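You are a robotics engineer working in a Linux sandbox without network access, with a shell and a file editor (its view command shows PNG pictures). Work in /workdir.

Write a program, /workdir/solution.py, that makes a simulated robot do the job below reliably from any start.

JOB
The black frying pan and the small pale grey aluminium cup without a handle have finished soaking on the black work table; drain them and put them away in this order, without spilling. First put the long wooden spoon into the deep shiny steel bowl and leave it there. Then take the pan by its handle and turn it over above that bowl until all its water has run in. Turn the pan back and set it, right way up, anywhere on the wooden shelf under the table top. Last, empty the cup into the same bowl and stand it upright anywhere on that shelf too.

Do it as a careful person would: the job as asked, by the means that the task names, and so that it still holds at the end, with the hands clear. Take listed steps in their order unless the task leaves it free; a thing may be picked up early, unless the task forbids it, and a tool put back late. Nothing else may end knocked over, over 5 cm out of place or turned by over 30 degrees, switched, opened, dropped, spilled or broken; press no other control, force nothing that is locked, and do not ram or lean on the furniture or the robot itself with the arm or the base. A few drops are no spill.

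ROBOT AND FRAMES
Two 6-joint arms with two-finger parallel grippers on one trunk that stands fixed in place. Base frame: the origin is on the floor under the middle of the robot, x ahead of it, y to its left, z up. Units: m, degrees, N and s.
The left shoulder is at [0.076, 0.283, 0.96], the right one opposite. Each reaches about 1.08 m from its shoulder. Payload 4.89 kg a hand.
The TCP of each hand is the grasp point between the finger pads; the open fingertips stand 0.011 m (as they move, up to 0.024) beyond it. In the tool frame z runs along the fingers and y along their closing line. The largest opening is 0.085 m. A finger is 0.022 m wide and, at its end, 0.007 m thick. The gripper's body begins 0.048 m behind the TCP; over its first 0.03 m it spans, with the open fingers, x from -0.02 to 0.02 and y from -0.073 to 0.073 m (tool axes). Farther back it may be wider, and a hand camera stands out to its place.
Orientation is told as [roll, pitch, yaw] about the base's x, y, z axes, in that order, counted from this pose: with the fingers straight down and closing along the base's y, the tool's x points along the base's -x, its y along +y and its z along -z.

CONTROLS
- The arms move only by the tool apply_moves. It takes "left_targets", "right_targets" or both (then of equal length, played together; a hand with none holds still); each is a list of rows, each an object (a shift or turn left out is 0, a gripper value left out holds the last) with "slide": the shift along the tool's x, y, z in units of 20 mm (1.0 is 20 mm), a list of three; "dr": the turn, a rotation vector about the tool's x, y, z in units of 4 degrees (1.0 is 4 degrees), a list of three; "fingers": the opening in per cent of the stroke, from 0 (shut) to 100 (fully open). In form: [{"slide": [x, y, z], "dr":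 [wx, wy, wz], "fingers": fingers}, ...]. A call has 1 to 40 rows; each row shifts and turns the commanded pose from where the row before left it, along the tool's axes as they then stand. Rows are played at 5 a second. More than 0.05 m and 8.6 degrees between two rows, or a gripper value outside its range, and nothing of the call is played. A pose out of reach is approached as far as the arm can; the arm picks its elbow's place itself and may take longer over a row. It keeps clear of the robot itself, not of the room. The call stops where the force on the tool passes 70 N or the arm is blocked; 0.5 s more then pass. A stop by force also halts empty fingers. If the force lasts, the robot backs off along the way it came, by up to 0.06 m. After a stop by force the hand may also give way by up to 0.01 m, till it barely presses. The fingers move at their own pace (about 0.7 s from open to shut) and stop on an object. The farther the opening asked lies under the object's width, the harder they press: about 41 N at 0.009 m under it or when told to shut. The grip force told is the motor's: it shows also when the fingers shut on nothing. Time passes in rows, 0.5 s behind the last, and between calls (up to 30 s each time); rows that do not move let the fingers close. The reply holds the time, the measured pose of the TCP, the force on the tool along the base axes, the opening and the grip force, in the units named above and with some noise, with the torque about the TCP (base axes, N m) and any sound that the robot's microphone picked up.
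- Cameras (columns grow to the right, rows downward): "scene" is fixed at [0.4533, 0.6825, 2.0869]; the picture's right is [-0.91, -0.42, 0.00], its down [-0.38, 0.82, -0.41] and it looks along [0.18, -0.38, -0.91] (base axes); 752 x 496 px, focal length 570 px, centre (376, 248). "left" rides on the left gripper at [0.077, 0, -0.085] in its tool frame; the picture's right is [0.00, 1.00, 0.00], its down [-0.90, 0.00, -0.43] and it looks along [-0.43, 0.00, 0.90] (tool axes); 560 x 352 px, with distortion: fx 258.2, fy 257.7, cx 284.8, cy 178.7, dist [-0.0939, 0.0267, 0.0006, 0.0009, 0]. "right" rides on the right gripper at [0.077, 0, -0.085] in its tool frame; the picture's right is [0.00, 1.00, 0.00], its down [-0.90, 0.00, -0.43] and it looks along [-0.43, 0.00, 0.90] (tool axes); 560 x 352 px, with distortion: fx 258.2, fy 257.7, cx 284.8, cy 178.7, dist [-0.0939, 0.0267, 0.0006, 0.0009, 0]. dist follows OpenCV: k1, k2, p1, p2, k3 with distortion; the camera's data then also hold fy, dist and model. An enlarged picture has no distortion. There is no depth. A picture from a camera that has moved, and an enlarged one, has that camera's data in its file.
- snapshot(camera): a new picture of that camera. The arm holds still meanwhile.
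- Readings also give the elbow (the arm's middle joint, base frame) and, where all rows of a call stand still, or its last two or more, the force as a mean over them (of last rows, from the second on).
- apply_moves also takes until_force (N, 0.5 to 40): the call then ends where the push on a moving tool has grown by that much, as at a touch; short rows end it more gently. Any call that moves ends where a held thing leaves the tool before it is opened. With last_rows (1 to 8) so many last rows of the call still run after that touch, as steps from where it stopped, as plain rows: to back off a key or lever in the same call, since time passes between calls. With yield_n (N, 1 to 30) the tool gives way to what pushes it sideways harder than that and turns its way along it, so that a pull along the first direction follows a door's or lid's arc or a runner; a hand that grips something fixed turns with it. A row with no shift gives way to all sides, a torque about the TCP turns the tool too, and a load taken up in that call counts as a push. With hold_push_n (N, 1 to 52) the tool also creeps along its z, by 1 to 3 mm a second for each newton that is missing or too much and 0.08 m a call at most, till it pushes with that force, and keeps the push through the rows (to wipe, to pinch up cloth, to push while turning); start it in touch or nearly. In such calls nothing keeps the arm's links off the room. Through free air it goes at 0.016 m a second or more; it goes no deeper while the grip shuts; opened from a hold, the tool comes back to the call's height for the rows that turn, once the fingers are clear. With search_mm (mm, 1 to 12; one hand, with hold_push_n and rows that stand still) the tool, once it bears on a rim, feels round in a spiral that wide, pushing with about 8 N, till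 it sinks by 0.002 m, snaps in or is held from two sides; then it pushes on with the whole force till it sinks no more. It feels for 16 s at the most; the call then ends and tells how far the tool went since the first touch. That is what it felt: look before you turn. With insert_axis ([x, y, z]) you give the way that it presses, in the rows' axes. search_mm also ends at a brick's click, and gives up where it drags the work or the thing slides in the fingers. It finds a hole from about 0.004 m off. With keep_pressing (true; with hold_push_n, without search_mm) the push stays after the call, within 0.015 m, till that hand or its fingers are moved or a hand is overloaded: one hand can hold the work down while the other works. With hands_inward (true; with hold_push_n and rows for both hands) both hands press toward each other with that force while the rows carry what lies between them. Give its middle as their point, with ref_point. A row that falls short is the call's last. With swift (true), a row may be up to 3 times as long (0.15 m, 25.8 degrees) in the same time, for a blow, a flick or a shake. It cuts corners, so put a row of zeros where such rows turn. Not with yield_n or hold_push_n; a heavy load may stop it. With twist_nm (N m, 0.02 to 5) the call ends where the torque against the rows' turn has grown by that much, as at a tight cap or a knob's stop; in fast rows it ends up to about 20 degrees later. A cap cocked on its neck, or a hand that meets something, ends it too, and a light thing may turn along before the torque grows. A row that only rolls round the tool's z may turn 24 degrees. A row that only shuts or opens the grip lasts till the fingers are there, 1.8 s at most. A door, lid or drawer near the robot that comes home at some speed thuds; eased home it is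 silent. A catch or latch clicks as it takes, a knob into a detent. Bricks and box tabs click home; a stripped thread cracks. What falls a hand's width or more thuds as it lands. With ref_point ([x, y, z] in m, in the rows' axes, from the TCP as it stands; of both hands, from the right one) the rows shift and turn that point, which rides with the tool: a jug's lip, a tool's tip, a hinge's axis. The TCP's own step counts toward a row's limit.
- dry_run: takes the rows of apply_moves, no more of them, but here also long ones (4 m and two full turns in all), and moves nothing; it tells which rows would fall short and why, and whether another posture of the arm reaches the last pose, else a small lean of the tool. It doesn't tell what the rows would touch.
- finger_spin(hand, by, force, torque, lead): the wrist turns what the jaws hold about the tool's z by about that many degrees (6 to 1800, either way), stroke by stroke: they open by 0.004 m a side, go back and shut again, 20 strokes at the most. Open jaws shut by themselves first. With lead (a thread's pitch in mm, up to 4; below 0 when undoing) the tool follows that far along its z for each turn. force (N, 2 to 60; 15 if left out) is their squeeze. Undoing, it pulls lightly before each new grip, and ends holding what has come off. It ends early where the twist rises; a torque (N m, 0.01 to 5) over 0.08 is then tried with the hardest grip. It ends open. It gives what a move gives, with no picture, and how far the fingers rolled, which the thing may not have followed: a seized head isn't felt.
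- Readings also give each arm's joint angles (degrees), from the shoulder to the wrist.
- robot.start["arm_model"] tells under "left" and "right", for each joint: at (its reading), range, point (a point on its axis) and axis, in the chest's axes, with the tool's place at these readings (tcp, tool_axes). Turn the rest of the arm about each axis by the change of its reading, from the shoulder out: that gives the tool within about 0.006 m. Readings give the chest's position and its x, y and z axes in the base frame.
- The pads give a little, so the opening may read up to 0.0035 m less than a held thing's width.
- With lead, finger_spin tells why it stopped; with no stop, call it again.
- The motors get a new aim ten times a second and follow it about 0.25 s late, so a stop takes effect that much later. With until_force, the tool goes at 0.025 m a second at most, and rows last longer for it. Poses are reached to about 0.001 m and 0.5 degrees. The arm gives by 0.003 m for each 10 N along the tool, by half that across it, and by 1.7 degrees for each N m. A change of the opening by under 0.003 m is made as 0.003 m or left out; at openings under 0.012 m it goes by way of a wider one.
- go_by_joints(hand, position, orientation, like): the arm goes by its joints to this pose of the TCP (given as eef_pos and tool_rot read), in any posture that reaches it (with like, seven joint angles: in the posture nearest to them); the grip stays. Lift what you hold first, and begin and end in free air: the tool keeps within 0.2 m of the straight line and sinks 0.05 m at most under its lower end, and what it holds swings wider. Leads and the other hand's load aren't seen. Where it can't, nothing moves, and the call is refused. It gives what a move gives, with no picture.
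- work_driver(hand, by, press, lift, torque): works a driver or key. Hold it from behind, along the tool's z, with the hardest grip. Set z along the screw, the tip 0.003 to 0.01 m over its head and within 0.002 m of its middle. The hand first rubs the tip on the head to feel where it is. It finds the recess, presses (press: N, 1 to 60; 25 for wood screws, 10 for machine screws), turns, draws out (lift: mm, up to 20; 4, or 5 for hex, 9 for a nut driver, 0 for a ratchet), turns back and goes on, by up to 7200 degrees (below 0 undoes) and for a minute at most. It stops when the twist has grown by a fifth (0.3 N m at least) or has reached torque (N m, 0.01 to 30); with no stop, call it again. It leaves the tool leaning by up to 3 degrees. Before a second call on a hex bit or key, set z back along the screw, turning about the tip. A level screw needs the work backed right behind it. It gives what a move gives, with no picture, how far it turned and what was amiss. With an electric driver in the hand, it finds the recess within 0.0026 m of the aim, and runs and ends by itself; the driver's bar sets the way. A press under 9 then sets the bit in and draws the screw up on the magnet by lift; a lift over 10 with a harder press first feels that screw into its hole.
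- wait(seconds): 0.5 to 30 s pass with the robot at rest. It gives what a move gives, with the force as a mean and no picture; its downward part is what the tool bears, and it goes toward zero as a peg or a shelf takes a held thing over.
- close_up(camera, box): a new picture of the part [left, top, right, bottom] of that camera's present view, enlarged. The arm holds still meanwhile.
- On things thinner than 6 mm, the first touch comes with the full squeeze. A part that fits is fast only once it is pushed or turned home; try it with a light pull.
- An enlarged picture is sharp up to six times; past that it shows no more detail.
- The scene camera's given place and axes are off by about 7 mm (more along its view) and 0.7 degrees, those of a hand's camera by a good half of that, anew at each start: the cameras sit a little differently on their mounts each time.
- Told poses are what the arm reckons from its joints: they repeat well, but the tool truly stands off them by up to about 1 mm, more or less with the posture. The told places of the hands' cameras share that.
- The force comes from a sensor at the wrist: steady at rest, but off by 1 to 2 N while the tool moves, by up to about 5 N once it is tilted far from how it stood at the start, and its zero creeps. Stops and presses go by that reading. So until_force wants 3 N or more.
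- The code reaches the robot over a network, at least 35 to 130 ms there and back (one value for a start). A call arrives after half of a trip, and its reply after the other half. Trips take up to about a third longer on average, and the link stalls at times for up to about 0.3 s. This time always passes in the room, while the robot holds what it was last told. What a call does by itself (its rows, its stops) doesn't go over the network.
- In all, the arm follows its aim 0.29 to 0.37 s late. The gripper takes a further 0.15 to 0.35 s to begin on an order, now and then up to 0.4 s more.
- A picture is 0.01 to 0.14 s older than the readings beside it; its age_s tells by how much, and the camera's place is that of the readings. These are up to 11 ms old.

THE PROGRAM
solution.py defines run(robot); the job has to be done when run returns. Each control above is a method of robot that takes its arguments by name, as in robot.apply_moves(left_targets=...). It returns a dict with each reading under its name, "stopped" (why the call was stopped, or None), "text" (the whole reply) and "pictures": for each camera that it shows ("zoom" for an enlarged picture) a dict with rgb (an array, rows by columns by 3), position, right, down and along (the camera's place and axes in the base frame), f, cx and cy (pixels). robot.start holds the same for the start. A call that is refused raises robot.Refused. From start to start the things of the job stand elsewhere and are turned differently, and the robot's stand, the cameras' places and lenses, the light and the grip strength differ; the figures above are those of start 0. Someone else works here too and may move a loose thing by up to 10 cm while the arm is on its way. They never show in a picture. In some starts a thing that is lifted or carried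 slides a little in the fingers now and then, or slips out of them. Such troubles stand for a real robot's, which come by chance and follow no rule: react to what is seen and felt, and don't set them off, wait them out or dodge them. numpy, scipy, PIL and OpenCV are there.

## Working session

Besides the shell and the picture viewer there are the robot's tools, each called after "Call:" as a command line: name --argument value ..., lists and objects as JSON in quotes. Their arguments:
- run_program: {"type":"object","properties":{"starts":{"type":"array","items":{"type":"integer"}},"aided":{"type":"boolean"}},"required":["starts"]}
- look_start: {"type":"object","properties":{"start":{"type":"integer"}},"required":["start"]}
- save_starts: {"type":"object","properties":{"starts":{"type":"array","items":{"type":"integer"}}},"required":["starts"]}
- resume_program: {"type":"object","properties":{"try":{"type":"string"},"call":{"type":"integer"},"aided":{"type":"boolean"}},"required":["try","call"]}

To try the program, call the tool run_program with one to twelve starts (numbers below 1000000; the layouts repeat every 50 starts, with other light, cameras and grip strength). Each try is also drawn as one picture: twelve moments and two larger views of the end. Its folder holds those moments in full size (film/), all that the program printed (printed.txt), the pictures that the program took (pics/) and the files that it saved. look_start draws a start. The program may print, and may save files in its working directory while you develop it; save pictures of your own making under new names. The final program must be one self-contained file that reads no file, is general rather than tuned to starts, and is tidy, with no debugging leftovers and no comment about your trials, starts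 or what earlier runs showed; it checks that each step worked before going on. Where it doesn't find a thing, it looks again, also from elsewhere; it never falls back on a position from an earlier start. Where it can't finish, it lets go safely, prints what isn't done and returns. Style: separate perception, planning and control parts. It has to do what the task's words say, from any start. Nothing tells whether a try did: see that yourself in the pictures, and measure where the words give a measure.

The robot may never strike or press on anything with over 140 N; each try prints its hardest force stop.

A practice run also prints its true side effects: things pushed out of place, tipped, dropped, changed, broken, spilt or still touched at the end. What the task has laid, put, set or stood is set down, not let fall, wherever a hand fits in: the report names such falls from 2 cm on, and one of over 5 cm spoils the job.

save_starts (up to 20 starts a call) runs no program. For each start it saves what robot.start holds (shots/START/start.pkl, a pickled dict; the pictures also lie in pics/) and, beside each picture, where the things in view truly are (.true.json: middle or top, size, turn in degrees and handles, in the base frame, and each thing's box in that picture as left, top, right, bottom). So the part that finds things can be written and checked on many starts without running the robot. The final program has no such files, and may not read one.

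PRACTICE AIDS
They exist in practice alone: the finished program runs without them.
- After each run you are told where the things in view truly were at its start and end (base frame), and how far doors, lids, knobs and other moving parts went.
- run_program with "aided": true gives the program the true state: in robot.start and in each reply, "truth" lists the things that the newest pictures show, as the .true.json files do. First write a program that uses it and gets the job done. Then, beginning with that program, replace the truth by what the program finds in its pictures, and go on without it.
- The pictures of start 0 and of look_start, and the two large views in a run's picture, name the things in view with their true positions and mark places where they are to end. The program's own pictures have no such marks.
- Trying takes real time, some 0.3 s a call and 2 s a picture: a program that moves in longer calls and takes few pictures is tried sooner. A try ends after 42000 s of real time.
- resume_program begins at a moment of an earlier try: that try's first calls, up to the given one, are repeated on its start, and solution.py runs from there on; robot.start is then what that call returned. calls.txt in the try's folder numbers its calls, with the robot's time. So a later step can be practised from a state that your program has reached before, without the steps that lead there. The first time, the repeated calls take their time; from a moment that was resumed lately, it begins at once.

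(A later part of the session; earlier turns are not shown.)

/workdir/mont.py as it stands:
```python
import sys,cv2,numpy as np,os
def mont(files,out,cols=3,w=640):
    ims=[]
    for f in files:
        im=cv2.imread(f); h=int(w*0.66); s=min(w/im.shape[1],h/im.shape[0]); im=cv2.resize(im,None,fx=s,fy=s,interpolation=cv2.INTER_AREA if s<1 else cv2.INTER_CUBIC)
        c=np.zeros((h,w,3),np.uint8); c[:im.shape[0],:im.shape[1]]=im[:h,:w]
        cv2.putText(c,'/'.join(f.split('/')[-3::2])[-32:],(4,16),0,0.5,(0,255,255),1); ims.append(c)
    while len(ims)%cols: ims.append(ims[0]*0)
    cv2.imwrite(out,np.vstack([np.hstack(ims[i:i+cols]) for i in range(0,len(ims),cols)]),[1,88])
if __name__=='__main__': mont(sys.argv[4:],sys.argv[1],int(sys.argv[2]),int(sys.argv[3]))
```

```bash
cd /workdir; ls runs | tail -n 11; for k in 71 79; do echo == $k; sed -n 38,140p runs/027_start$k/calls.txt | awk '{printf "%s:%s:%s ", $1,$2,substr($4,1,2)}'; echo; ls runs/027_start$k/pics | grep -v json | tr '\n' ' '; ls runs/027_start$k/film | tr '\n' ' '; echo; done; tail -n 3 /tmp/o1.txt /tmp/m2.txt /tmp/s2.txt | cut -c1-250
```

```text
026_start39
027_start53
027_start60
027_start63
027_start71
027_start76
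027_start79
027_start82
027_start83
027_start85
027_start87
== 71
38:73.9:ap 39:80.8:ap 40:87.7:ap 41:89.0:ap 42:92.0:ap 43:94.3:ap 44:94.3:sn 45:94.5:sn 46:94.7:sn 47:94.8:cl 48:98.2:ap 49:101.7:go 50:106.4:ap 51:110.7:ap 52:110.7:cl 53:115.2:ap 54:116.5:ap 55:117.9:ap 56:119.4:ap 57:123.5:ap 58:126.5:ap 59:126.5:cl 60:133.3:ap 61:139.8:ap 62:139.9:cl 63:144.5:ap 64:144.6:cl 65:153.4:ap 66:162.2:ap 67:163.3:ap 68:165.4:wa 69:171.3:ap 70:173.5:ap 71:184.1:ap 72:192.2:ap 73:194.4:ap 74:198.9:ap 75:205.4:ap 76:212.0:ap 77:214.9:ap 78:219.1:ap 79:220.1:ap 80:221.6:ap 81:224.2:ap 82:228.6:ap 83:232.0:go 84:236.3:ap 85:236.4:sn 86:238.6:ap 87:238.6:sn 88:238.8:sn 89:238.9:sn 90:239.1:cl 91:241.1:ap 92:244.5:go 93:249.2:ap 94:253.5:ap 95:253.5:cl 96:258.1:ap 97:259.4:ap 98:260.8:ap 99:262.3:ap 100:266.5:ap 101:269.6:ap 102:269.6:cl 103:276.5:ap 104:283.0:ap 105:283.1:cl 106:287.7:ap 107:287.8:cl 108:296.6:ap 109:305.4:ap 110:306.6:ap 111:308.6:wa 112:314.5:ap 113:316.7:ap 114:326.1:ap 115:333.4:ap 116:334.7:ap 117:336.2:ap 118:339.4:ap 119:345.2:ap 120:348.7:go 121:351.0:ap 122:351.1:sn 123:355.0:ap 124:355.1:sn 125:359.2:ap 126:359.2:sn 127:366.1:ap 128:366.1:sn 129:369.4:ap 130:369.4:sn 131:369.6:cl 
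000_left.png 000_right.png 000_scene.png 002_left.png 003_right.png 006_right.png 008_left.png 009_right.png 012_left.png 014_left.png 017_left.png 024_right.png 028_right.png 031_left.png 032_right.png 035_left.png 036_right.png 037_right.png 038_zoom.png 043_left.png 058_left.png 059_right.png 060_right.png 061_zoom.png 068_zoom.png 077_zoom.png 081_zoom.png 084_zoom.png 113_right.png 115_left.png 116_right.png 117_right.png 118_zoom.png 124_zoom.png 132_zoom.png 136_zoom.png 138_zoom.png 157_right.png 159_left.png 161_left.png 163_left.png 165_right.png 166_zoom.png 00_0s.png 01_23s.png 02_47s.png 03_65s.png 04_88s.png 05_117s.png 06_145s.png 07_184s.png 08_219s.png 09_258s.png 10_333s.png 11_370s.png 
== 79
38:83.0:ap 39:89.8:ap 40:91.3:ap 41:94.3:ap 42:96.6:ap 43:96.8:sn 44:97.0:sn 45:97.3:sn 46:100.7:ap 47:104.2:go 48:109.3:ap 49:113.3:ap 50:113.5:cl 51:114.6:ap 52:115.9:ap 53:117.5:ap 54:119.0:ap 55:120.6:ap 
000_left.png 000_right.png 000_scene.png 002_left.png 003_right.png 006_right.png 008_left.png 009_right.png 012_left.png 014_left.png 017_left.png 024_right.png 028_right.png 031_left.png 032_right.png 035_left.png 036_right.png 037_right.png 042_left.png 057_left.png 058_right.png 059_right.png 066_zoom.png 00_0s.png 01_17s.png 02_23s.png 03_35s.png 04_47s.png 05_56s.png 06_68s.png 07_76s.png 08_90s.png 09_104s.png 10_113s.png 11_122s.png 
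==> /tmp/o1.txt <==
598 FAIL off-0.2 b[0.816 0.148] c[ 0.627 -0.096] t15 cpu3  #10 noroom turn the pan over -0.020 left/joints -0.020@0/13 | #10 Trouble: there is no room to turn the pan over | #16 Not done: put the spoon into the bowl; drain the pan and set it on the
599 FAIL off0.3 b[0.79  0.213] c[0.769 0.042] t14 cpu3  #10 noroom turn the pan over -0.001 right/joints -0.001@8/13 | #10 Trouble: there is no room to turn the pan over | #16 Not done: put the spoon into the bowl; drain the pan and set it on the
30 of 100

==> /tmp/m2.txt <==
398 ok off0.0 b[0.708 0.215] c[ 0.645 -0.067] t239 cpu9  #8 MOVED spoon [ 0.003 -0.052  0.   ] dist 0.24
399 ok off0.0 b[0.812 0.208] c[ 0.687 -0.19 ] t253 cpu9  #5 MOVED spoon [ 0.022 -0.044  0.   ] dist 0.29
200 of 200

==> /tmp/s2.txt <==
478 ok off0.0 b[0.708 0.215] c[ 0.645 -0.067] t254 cpu9  #16 SLIP spoon | #17 Trouble: the held thing left the tool
479 ok off0.0 b[0.812 0.208] c[ 0.687 -0.19 ] t310 cpu10  #55 SLIP pan | #55 fell pan 0.033 | #56 Trouble: the held thing left the tool
80 of 80
```

View /workdir/runs/027_start71/film.png

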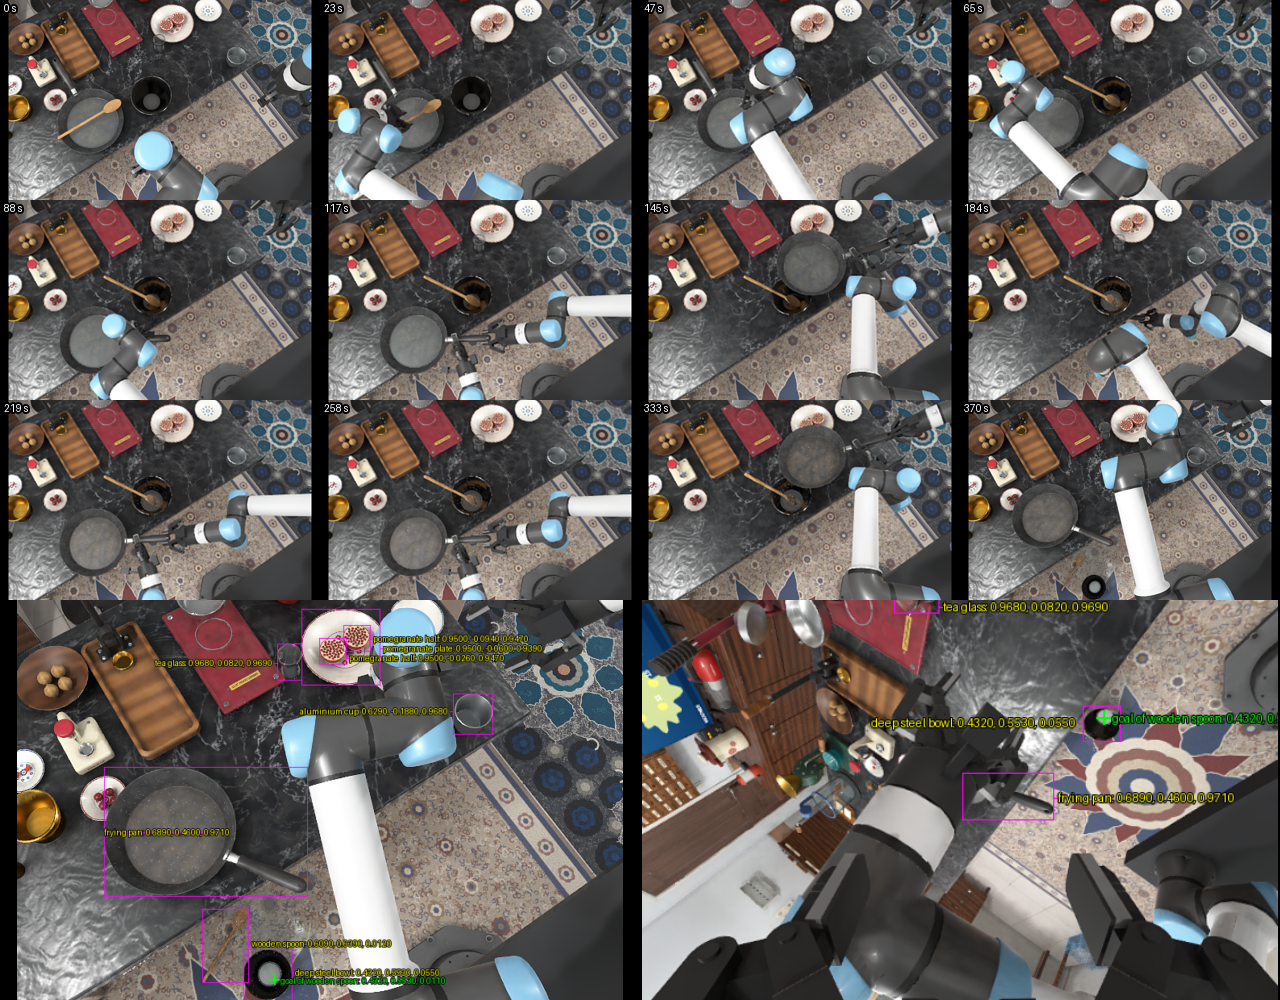

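View /workdir/runs/027_start53/film.png

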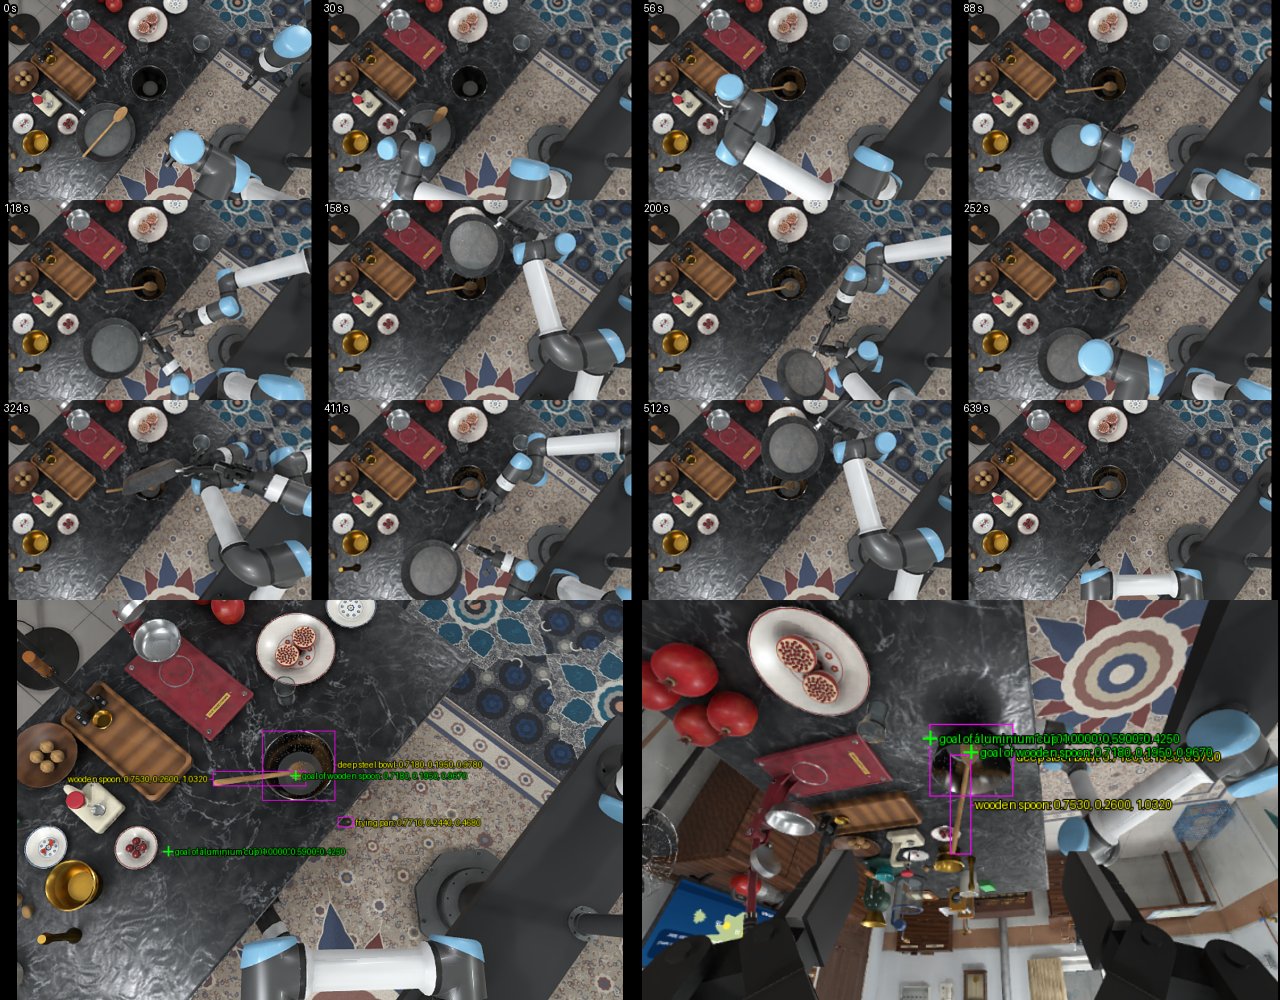

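```bash
cd /workdir; sed -n 44,215p runs/027_start53/calls.txt | awk '{printf "%s:%s:%s ", $1,$2,substr($4,1,2)}'; echo; ls runs/027_start53/pics | grep -v json | tr '\n' ' '; echo; for o in -0.2 -0.1 0.1 0.2 0.3; do echo $o $(grep -c "FAIL off$o" /tmp/o1.txt); done; grep "off0.[12]" /tmp/o1.txt | cut -c1-170; grep "off-0.1" /tmp/o1.txt | cut -c1-150 | head -n 8
```

```text
44:96.9:sn 45:100.4:ap 46:104.0:go 47:108.6:ap 48:113.0:ap 49:113.2:cl 50:117.7:ap 51:119.2:ap 52:120.6:ap 53:122.2:ap 54:126.5:ap 55:129.7:ap 56:129.8:cl 57:137.3:ap 58:144.4:ap 59:144.5:cl 60:149.2:ap 61:149.4:cl 62:158.3:ap 63:167.1:ap 64:169.2:ap 65:171.3:wa 66:177.3:ap 67:179.3:ap 68:187.8:ap 69:193.7:ap 70:199.7:ap 71:205.2:ap 72:207.5:ap 73:212.1:ap 74:219.1:ap 75:226.2:ap 76:229.4:ap 77:233.6:ap 78:234.8:ap 79:236.9:ap 80:239.5:ap 81:244.1:ap 82:247.6:go 83:252.0:ap 84:252.2:sn 85:254.4:ap 86:254.6:sn 87:254.8:sn 88:255.1:sn 89:257.1:ap 90:260.7:go 91:265.7:ap 92:270.2:ap 93:270.3:cl 94:274.9:ap 95:276.3:ap 96:277.7:ap 97:279.3:ap 98:283.5:ap 99:286.7:ap 100:286.8:cl 101:294.1:ap 102:301.1:ap 103:301.3:cl 104:305.8:ap 105:305.9:cl 106:314.9:ap 107:323.7:ap 108:325.7:ap 109:327.8:wa 110:333.8:ap 111:335.8:ap 112:342.7:ap 113:345.3:ap 114:347.3:ap 115:351.7:ap 116:358.8:ap 117:365.8:ap 118:369.0:ap 119:373.2:ap 120:374.4:ap 121:376.9:ap 122:379.5:ap 123:384.6:ap 124:388.1:go 125:392.6:ap 126:393.0:sn 127:395.2:ap 128:395.4:sn 129:395.7:sn 130:396.0:sn 131:398.1:ap 132:401.6:go 133:406.4:ap 134:410.8:ap 135:410.9:cl 136:415.5:ap 137:417.0:ap 138:418.4:ap 139:420.8:ap 140:425.4:ap 141:428.8:ap 142:430.1:ap 143:432.6:ap 144:435.4:ap 145:440.2:ap 146:443.8:go 147:448.2:ap 148:448.4:sn 149:450.7:ap 150:450.8:sn 151:451.1:sn 152:451.3:sn 153:453.4:ap 154:456.9:go 155:461.8:ap 156:466.3:ap 157:466.4:cl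 158:471.0:ap 159:472.4:ap 160:474.0:ap 161:475.8:ap 162:480.0:ap 163:483.0:ap 164:483.2:cl 165:490.6:ap 166:497.9:ap 167:498.0:cl 168:502.7:ap 169:502.9:cl 170:511.8:ap 171:520.6:ap 172:522.6:ap 173:524.8:wa 174:530.8:ap 175:532.8:ap 176:540.9:ap 177:546.3:ap 178:548.1:ap 179:550.3:ap 180:551.5:ap 181:553.5:ap 182:556.1:ap 183:560.1:ap 184:560.2:sn 185:566.4:ap 186:566.5:sn 187:566.7:cl 188:574.6:ap 189:574.7:sn 190:577.6:ap 191:577.8:sn 192:581.7:ap 193:584.0:ap 194:586.6:ap 195:586.7:sn 196:596.0:ap 197:596.1:sn 198:596.3:sn 199:596.6:cl 200:597.9:ap 201:606.8:ap 202:608.8:ap 203:610.9:wa 204:616.9:ap 205:623.6:ap 206:629.5:ap 207:629.6:sn 208:631.5:ap 209:633.5:ap 210:635.2:ap 211:638.2:ap 212:638.5:sn 
000_left.png 000_right.png 000_scene.png 002_left.png 003_right.png 006_right.png 008_left.png 009_right.png 012_left.png 014_left.png 017_left.png 024_right.png 028_right.png 031_left.png 033_right.png 035_left.png 036_right.png 037_right.png 042_left.png 055_left.png 056_right.png 057_right.png 064_zoom.png 073_zoom.png 077_zoom.png 080_zoom.png 111_right.png 114_left.png 115_right.png 116_right.png 122_zoom.png 130_zoom.png 134_zoom.png 136_zoom.png 161_right.png 163_left.png 164_right.png 165_right.png 171_zoom.png 185_right.png 187_left.png 188_right.png 189_right.png 195_zoom.png 203_zoom.png 206_zoom.png 208_zoom.png 225_right.png 227_right.png 228_zoom.png 231_left.png 233_left.png 237_left.png 239_left.png 240_right.png 241_zoom.png 250_left.png 255_left.png 
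-0.2 16
-0.1 31
0.1 0
0.2 3
0.3 20
519 FAIL off0.2 b[0.643 0.181] c[ 0.699 -0.065] t13 cpu3  #10 noroom turn the pan 0.004 left/joints 0.004@0/5 | #10 Trouble: there is no room to turn the pan | #16 Not do
534 FAIL off0.2 b[0.666 0.236] c[ 0.654 -0.178] t14 cpu2  #10 noroom turn the pan 0.007 right/bowl 0.007@1/5 | #10 Trouble: there is no room to turn the pan | #16 Not don
582 FAIL off0.2 b[0.656 0.156] c[ 0.779 -0.188] t60 cpu3  #33 Trouble: the pan is not where it was | #54 Not done: drain the pan and set it on the shelf; empty the cup an
502 FAIL off-0.1 b[0.708 0.224] c[0.703 0.024] t39 cpu5  #30 noroom move the left arm 0.007 left/joints 0.007@29/30 | #30 Trouble: there is no room to
503 FAIL off-0.1 b[0.654 0.154] c[ 0.734 -0.027] t40 cpu5  #30 noroom move the left arm 0.007 left/joints 0.007@29/30 | #30 Trouble: there is no room 
510 FAIL off-0.1 b[0.721 0.139] c[ 0.693 -0.187] t41 cpu6  #30 noroom move the left arm 0.007 left/joints 0.007@29/30 | #30 Trouble: there is no room 
512 FAIL off-0.1 b[0.811 0.115] c[ 0.657 -0.105] t16 cpu3  #10 noroom turn the pan over -0.020 left/joints -0.020@0/13 | #10 Trouble: there is no room
516 FAIL off-0.1 b[0.711 0.152] c[ 0.792 -0.124] t42 cpu5  #33 noroom move the left arm 0.007 left/joints 0.007@29/30 | #33 Trouble: there is no room 
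518 FAIL off-0.1 b[0.806 0.172] c[ 0.759 -0.064] t41 cpu6  #30 noroom move the left arm 0.007 left/joints 0.007@29/30 | #30 Trouble: there is no room 
520 FAIL off-0.1 b[0.684 0.207] c[0.667 0.036] t39 cpu5  #30 noroom move the left arm 0.007 left/joints 0.007@29/30 | #30 Trouble: there is no room to
523 FAIL off-0.1 b[0.677 0.152] c[ 0.772 -0.143] t41 cpu5  #33 noroom move the left arm 0.007 left/joints 0.007@29/30 | #33 Trouble: there is no room 
```

```bash
cd /workdir; r=runs/027_start79; python3 mont.py v/a.jpg 2 752 $r/pics/066_zoom.png $r/film/10_113s.png $r/film/11_122s.png $r/pics/057_left.png; r=runs/027_start60; ls $r/film | tr '\n' ' '; ls $r/pics | grep -v json | tail -n 16 | tr '\n' ' '; sed -n 50,104p $r/calls.txt | awk '{printf "%s:%s:%s ", $1,$2,substr($4,1,2)}'
```

```text
00_0s.png 01_24s.png 02_36s.png 03_56s.png 04_79s.png 05_100s.png 06_118s.png 07_148s.png 08_177s.png 09_214s.png 10_243s.png 11_286s.png 057_right.png 064_zoom.png 073_zoom.png 077_zoom.png 080_zoom.png 100_right.png 103_right.png 104_zoom.png 106_left.png 109_left.png 113_left.png 116_left.png 117_right.png 118_zoom.png 128_left.png 133_left.png 50:117.7:ap 51:119.0:ap 52:120.5:ap 53:122.0:ap 54:126.1:ap 55:129.1:ap 56:129.3:cl 57:136.4:ap 58:143.3:ap 59:143.5:cl 60:148.2:ap 61:148.3:cl 62:157.1:ap 63:165.9:ap 64:168.8:ap 65:170.9:wa 66:177.4:ap 67:179.3:ap 68:187.8:ap 69:193.1:ap 70:194.9:ap 71:196.8:ap 72:197.9:ap 73:200.5:ap 74:203.0:ap 75:207.1:ap 76:207.3:sn 77:213.7:ap 78:213.8:sn 79:214.1:cl 80:222.5:ap 81:222.7:sn 82:225.5:ap 83:225.6:sn 84:229.4:ap 85:231.5:ap 86:234.1:ap 87:234.2:sn 88:243.5:ap 89:243.6:sn 90:243.8:sn 91:244.1:cl 92:245.3:ap 93:254.0:ap 94:256.0:ap 95:258.1:wa 96:264.0:ap 97:271.0:ap 98:276.9:ap 99:277.2:sn 100:279.0:ap 101:281.2:ap 102:282.5:ap 103:285.5:ap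 104:285.6:sn 
```

View /workdir/v/a.jpg

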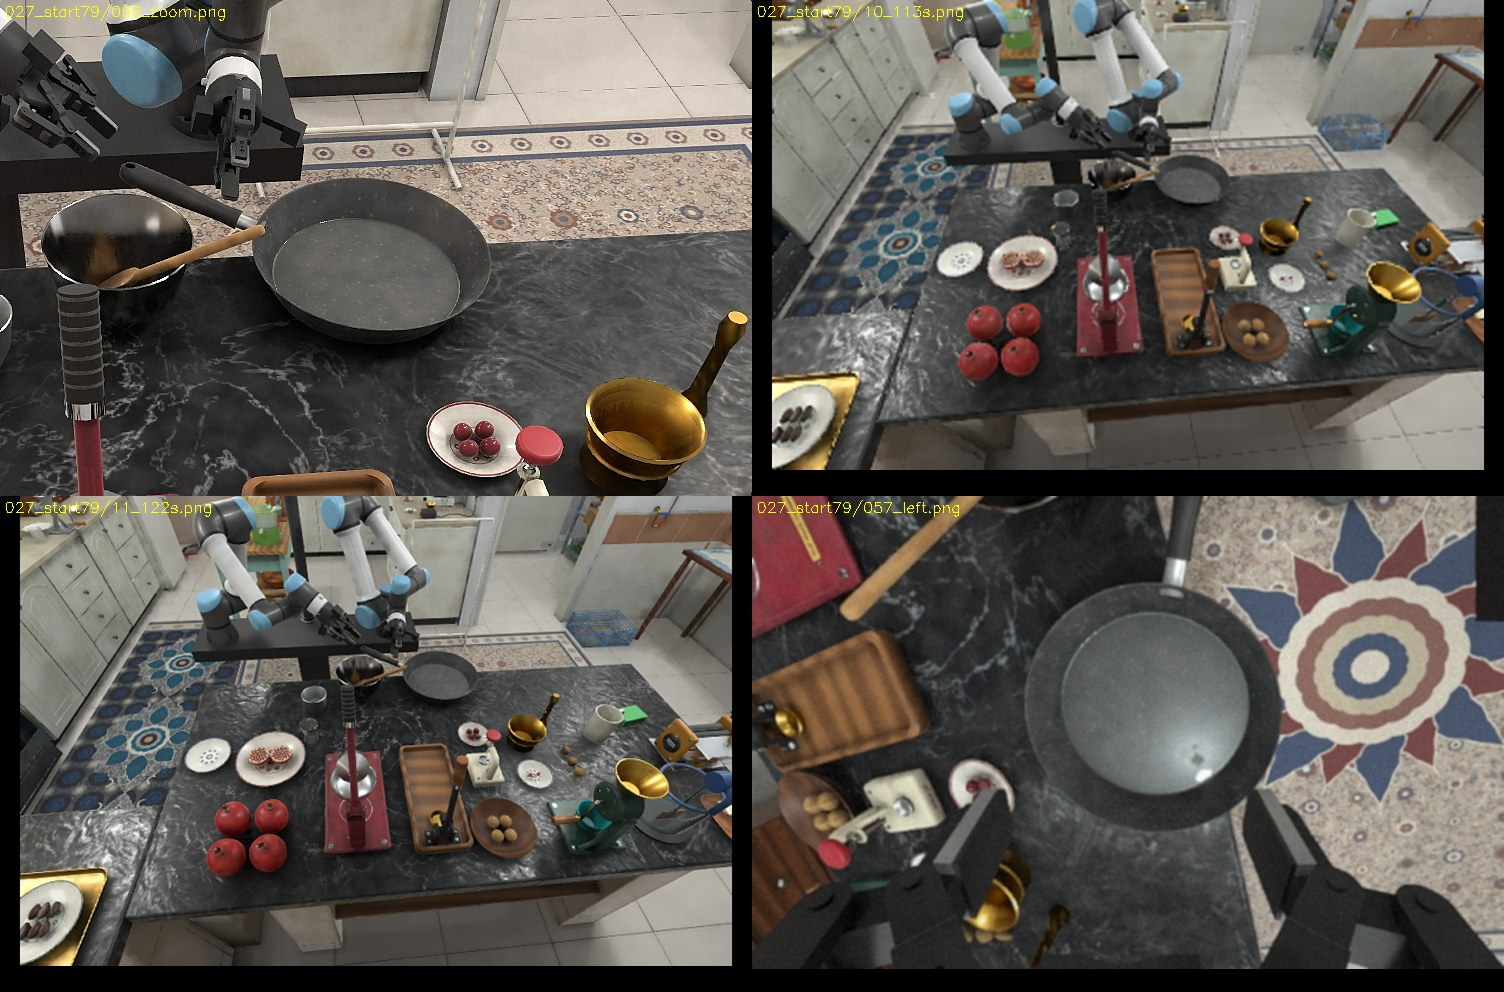

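View /workdir/runs/027_start60/film.png

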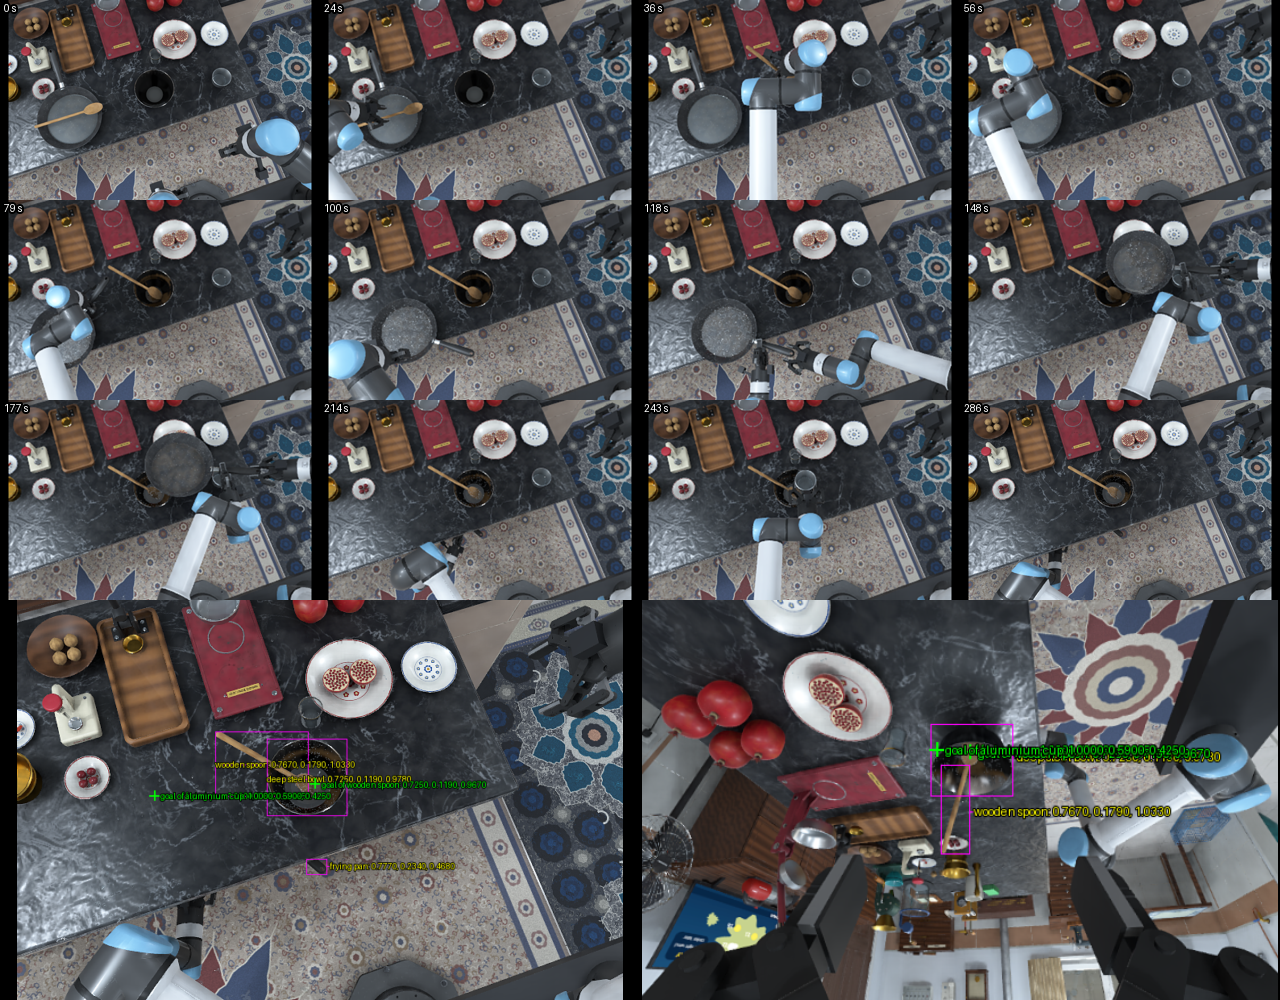

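```bash
cd /workdir; r=runs/027_start60; python3 mont.py v/a.jpg 2 752 $r/pics/064_zoom.png $r/pics/080_zoom.png $r/pics/104_zoom.png $r/pics/118_zoom.png $r/pics/100_right.png $r/pics/116_left.png
```

```text
(no output)
```

View /workdir/v/a.jpg

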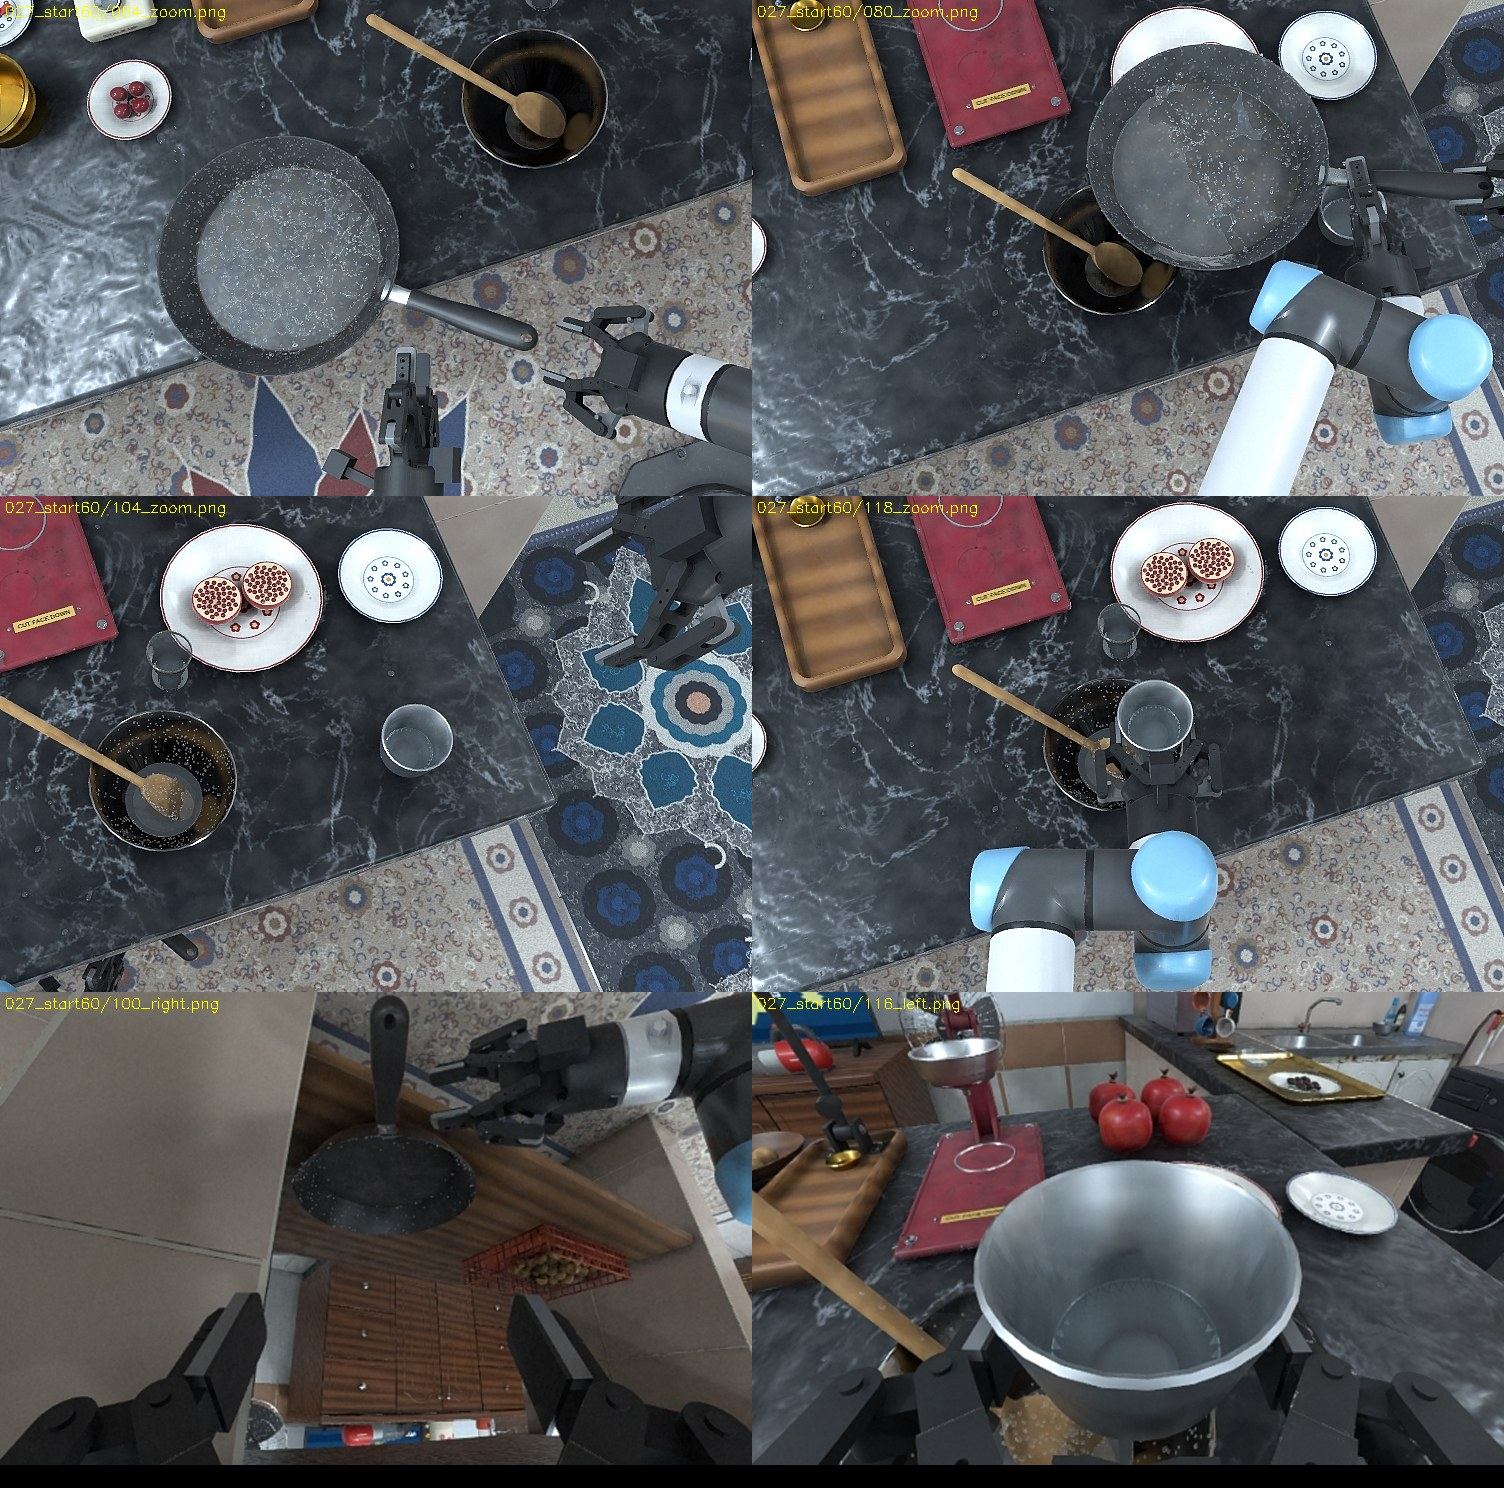

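```bash
cd /workdir; r=runs/027_start60; ls $r/pics | grep -v json | head -n 24 | tr '\n' ' '; sed -n 26,50p $r/calls.txt | awk '{printf "%s:%s:%s ", $1,$2,substr($4,1,2)}'; python3 mont.py v/a.jpg 2 752 $r/film/04_79s.png $r/pics/042_left.png $r/pics/055_left.png $r/pics/056_right.png; echo; for k in 82 76 53 63 71 83 87 79 85; do sed -n 30,47p runs/027_start$k/calls.txt | awk -v k=$k 'BEGIN{printf "%s ",k}{printf "%.1f%s ", $2-p,substr($4,1,1); p=$2}'; echo; done
```

```text
000_left.png 000_right.png 000_scene.png 002_left.png 003_right.png 006_right.png 008_left.png 009_right.png 012_left.png 014_left.png 017_left.png 024_right.png 028_right.png 031_left.png 032_right.png 035_left.png 036_right.png 037_right.png 042_left.png 055_left.png 056_right.png 057_right.png 064_zoom.png 073_zoom.png 26:47.0:sn 27:49.9:ap 28:50.1:sn 29:50.4:sn 30:50.6:sn 31:56.3:ap 32:61.6:ap 33:61.7:sn 34:64.8:ap 35:68.1:ap 36:70.2:ap 37:78.9:ap 38:88.5:ap 39:90.6:ap 40:93.5:ap 41:95.8:ap 42:96.0:sn 43:96.2:sn 44:96.4:sn 45:99.8:ap 46:103.2:go 47:108.4:ap 48:113.1:ap 49:113.2:cl 50:117.7:ap 
82 51.5s 5.7a 5.4a 0.1s 3.1a 3.4a 2.3a 8.9a 9.8a 2.5a 3.0a 2.3a 0.1s 0.3s 0.1s 3.5a 3.5g 5.0a 
76 47.8s 5.5a 5.3a 0.1s 3.0a 3.3a 1.5a 9.0a 9.5a 2.4a 2.9a 2.3a 0.1s 0.2s 0.2s 3.4a 3.3g 4.9a 
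53 50.9s 5.5a 5.2a 0.2s 3.1a 3.5a 1.6a 8.8a 9.5a 2.6a 3.0a 2.4a 0.1s 0.3s 0.2s 3.5a 3.6g 4.6a 
63 53.3s 0.2s 2.5a 0.1s 0.3s 0.2s 5.8a 5.3a 0.1s 3.1a 3.3a 2.1a 6.9a 6.7a 6.7a 1.3a 2.9a 2.3a 
71 47.3s 0.1c 5.6a 5.4a 0.0s 3.1a 3.3a 2.2a 6.9a 6.9a 6.9a 1.3a 3.0a 2.3a 0.0s 0.2s 0.2s 0.1c 
83 49.5s 5.3a 5.1a 0.1s 3.0a 3.3a 2.1a 8.8a 7.9a 2.3a 2.9a 2.3a 0.1s 0.2s 0.2s 3.4a 3.4g 5.1a 
87 47.7s 5.7a 5.4a 0.0s 3.0a 3.2a 1.4a 7.0a 6.8a 7.7a 2.1a 2.8a 2.2a 0.0s 0.2s 0.1s 2.1a 0.0s 
79 50.0s 5.9a 5.3a 0.2s 3.1a 3.3a 1.6a 6.9a 6.7a 6.8a 1.5a 3.0a 2.3a 0.2s 0.2s 0.3s 3.4a 3.5g 
85 49.2s 5.7a 5.3a 0.1s 3.0a 3.4a 1.5a 6.9a 7.6a 6.8a 2.4a 2.9a 2.3a 0.1s 0.3s 0.2s 3.4a 3.4g 
```

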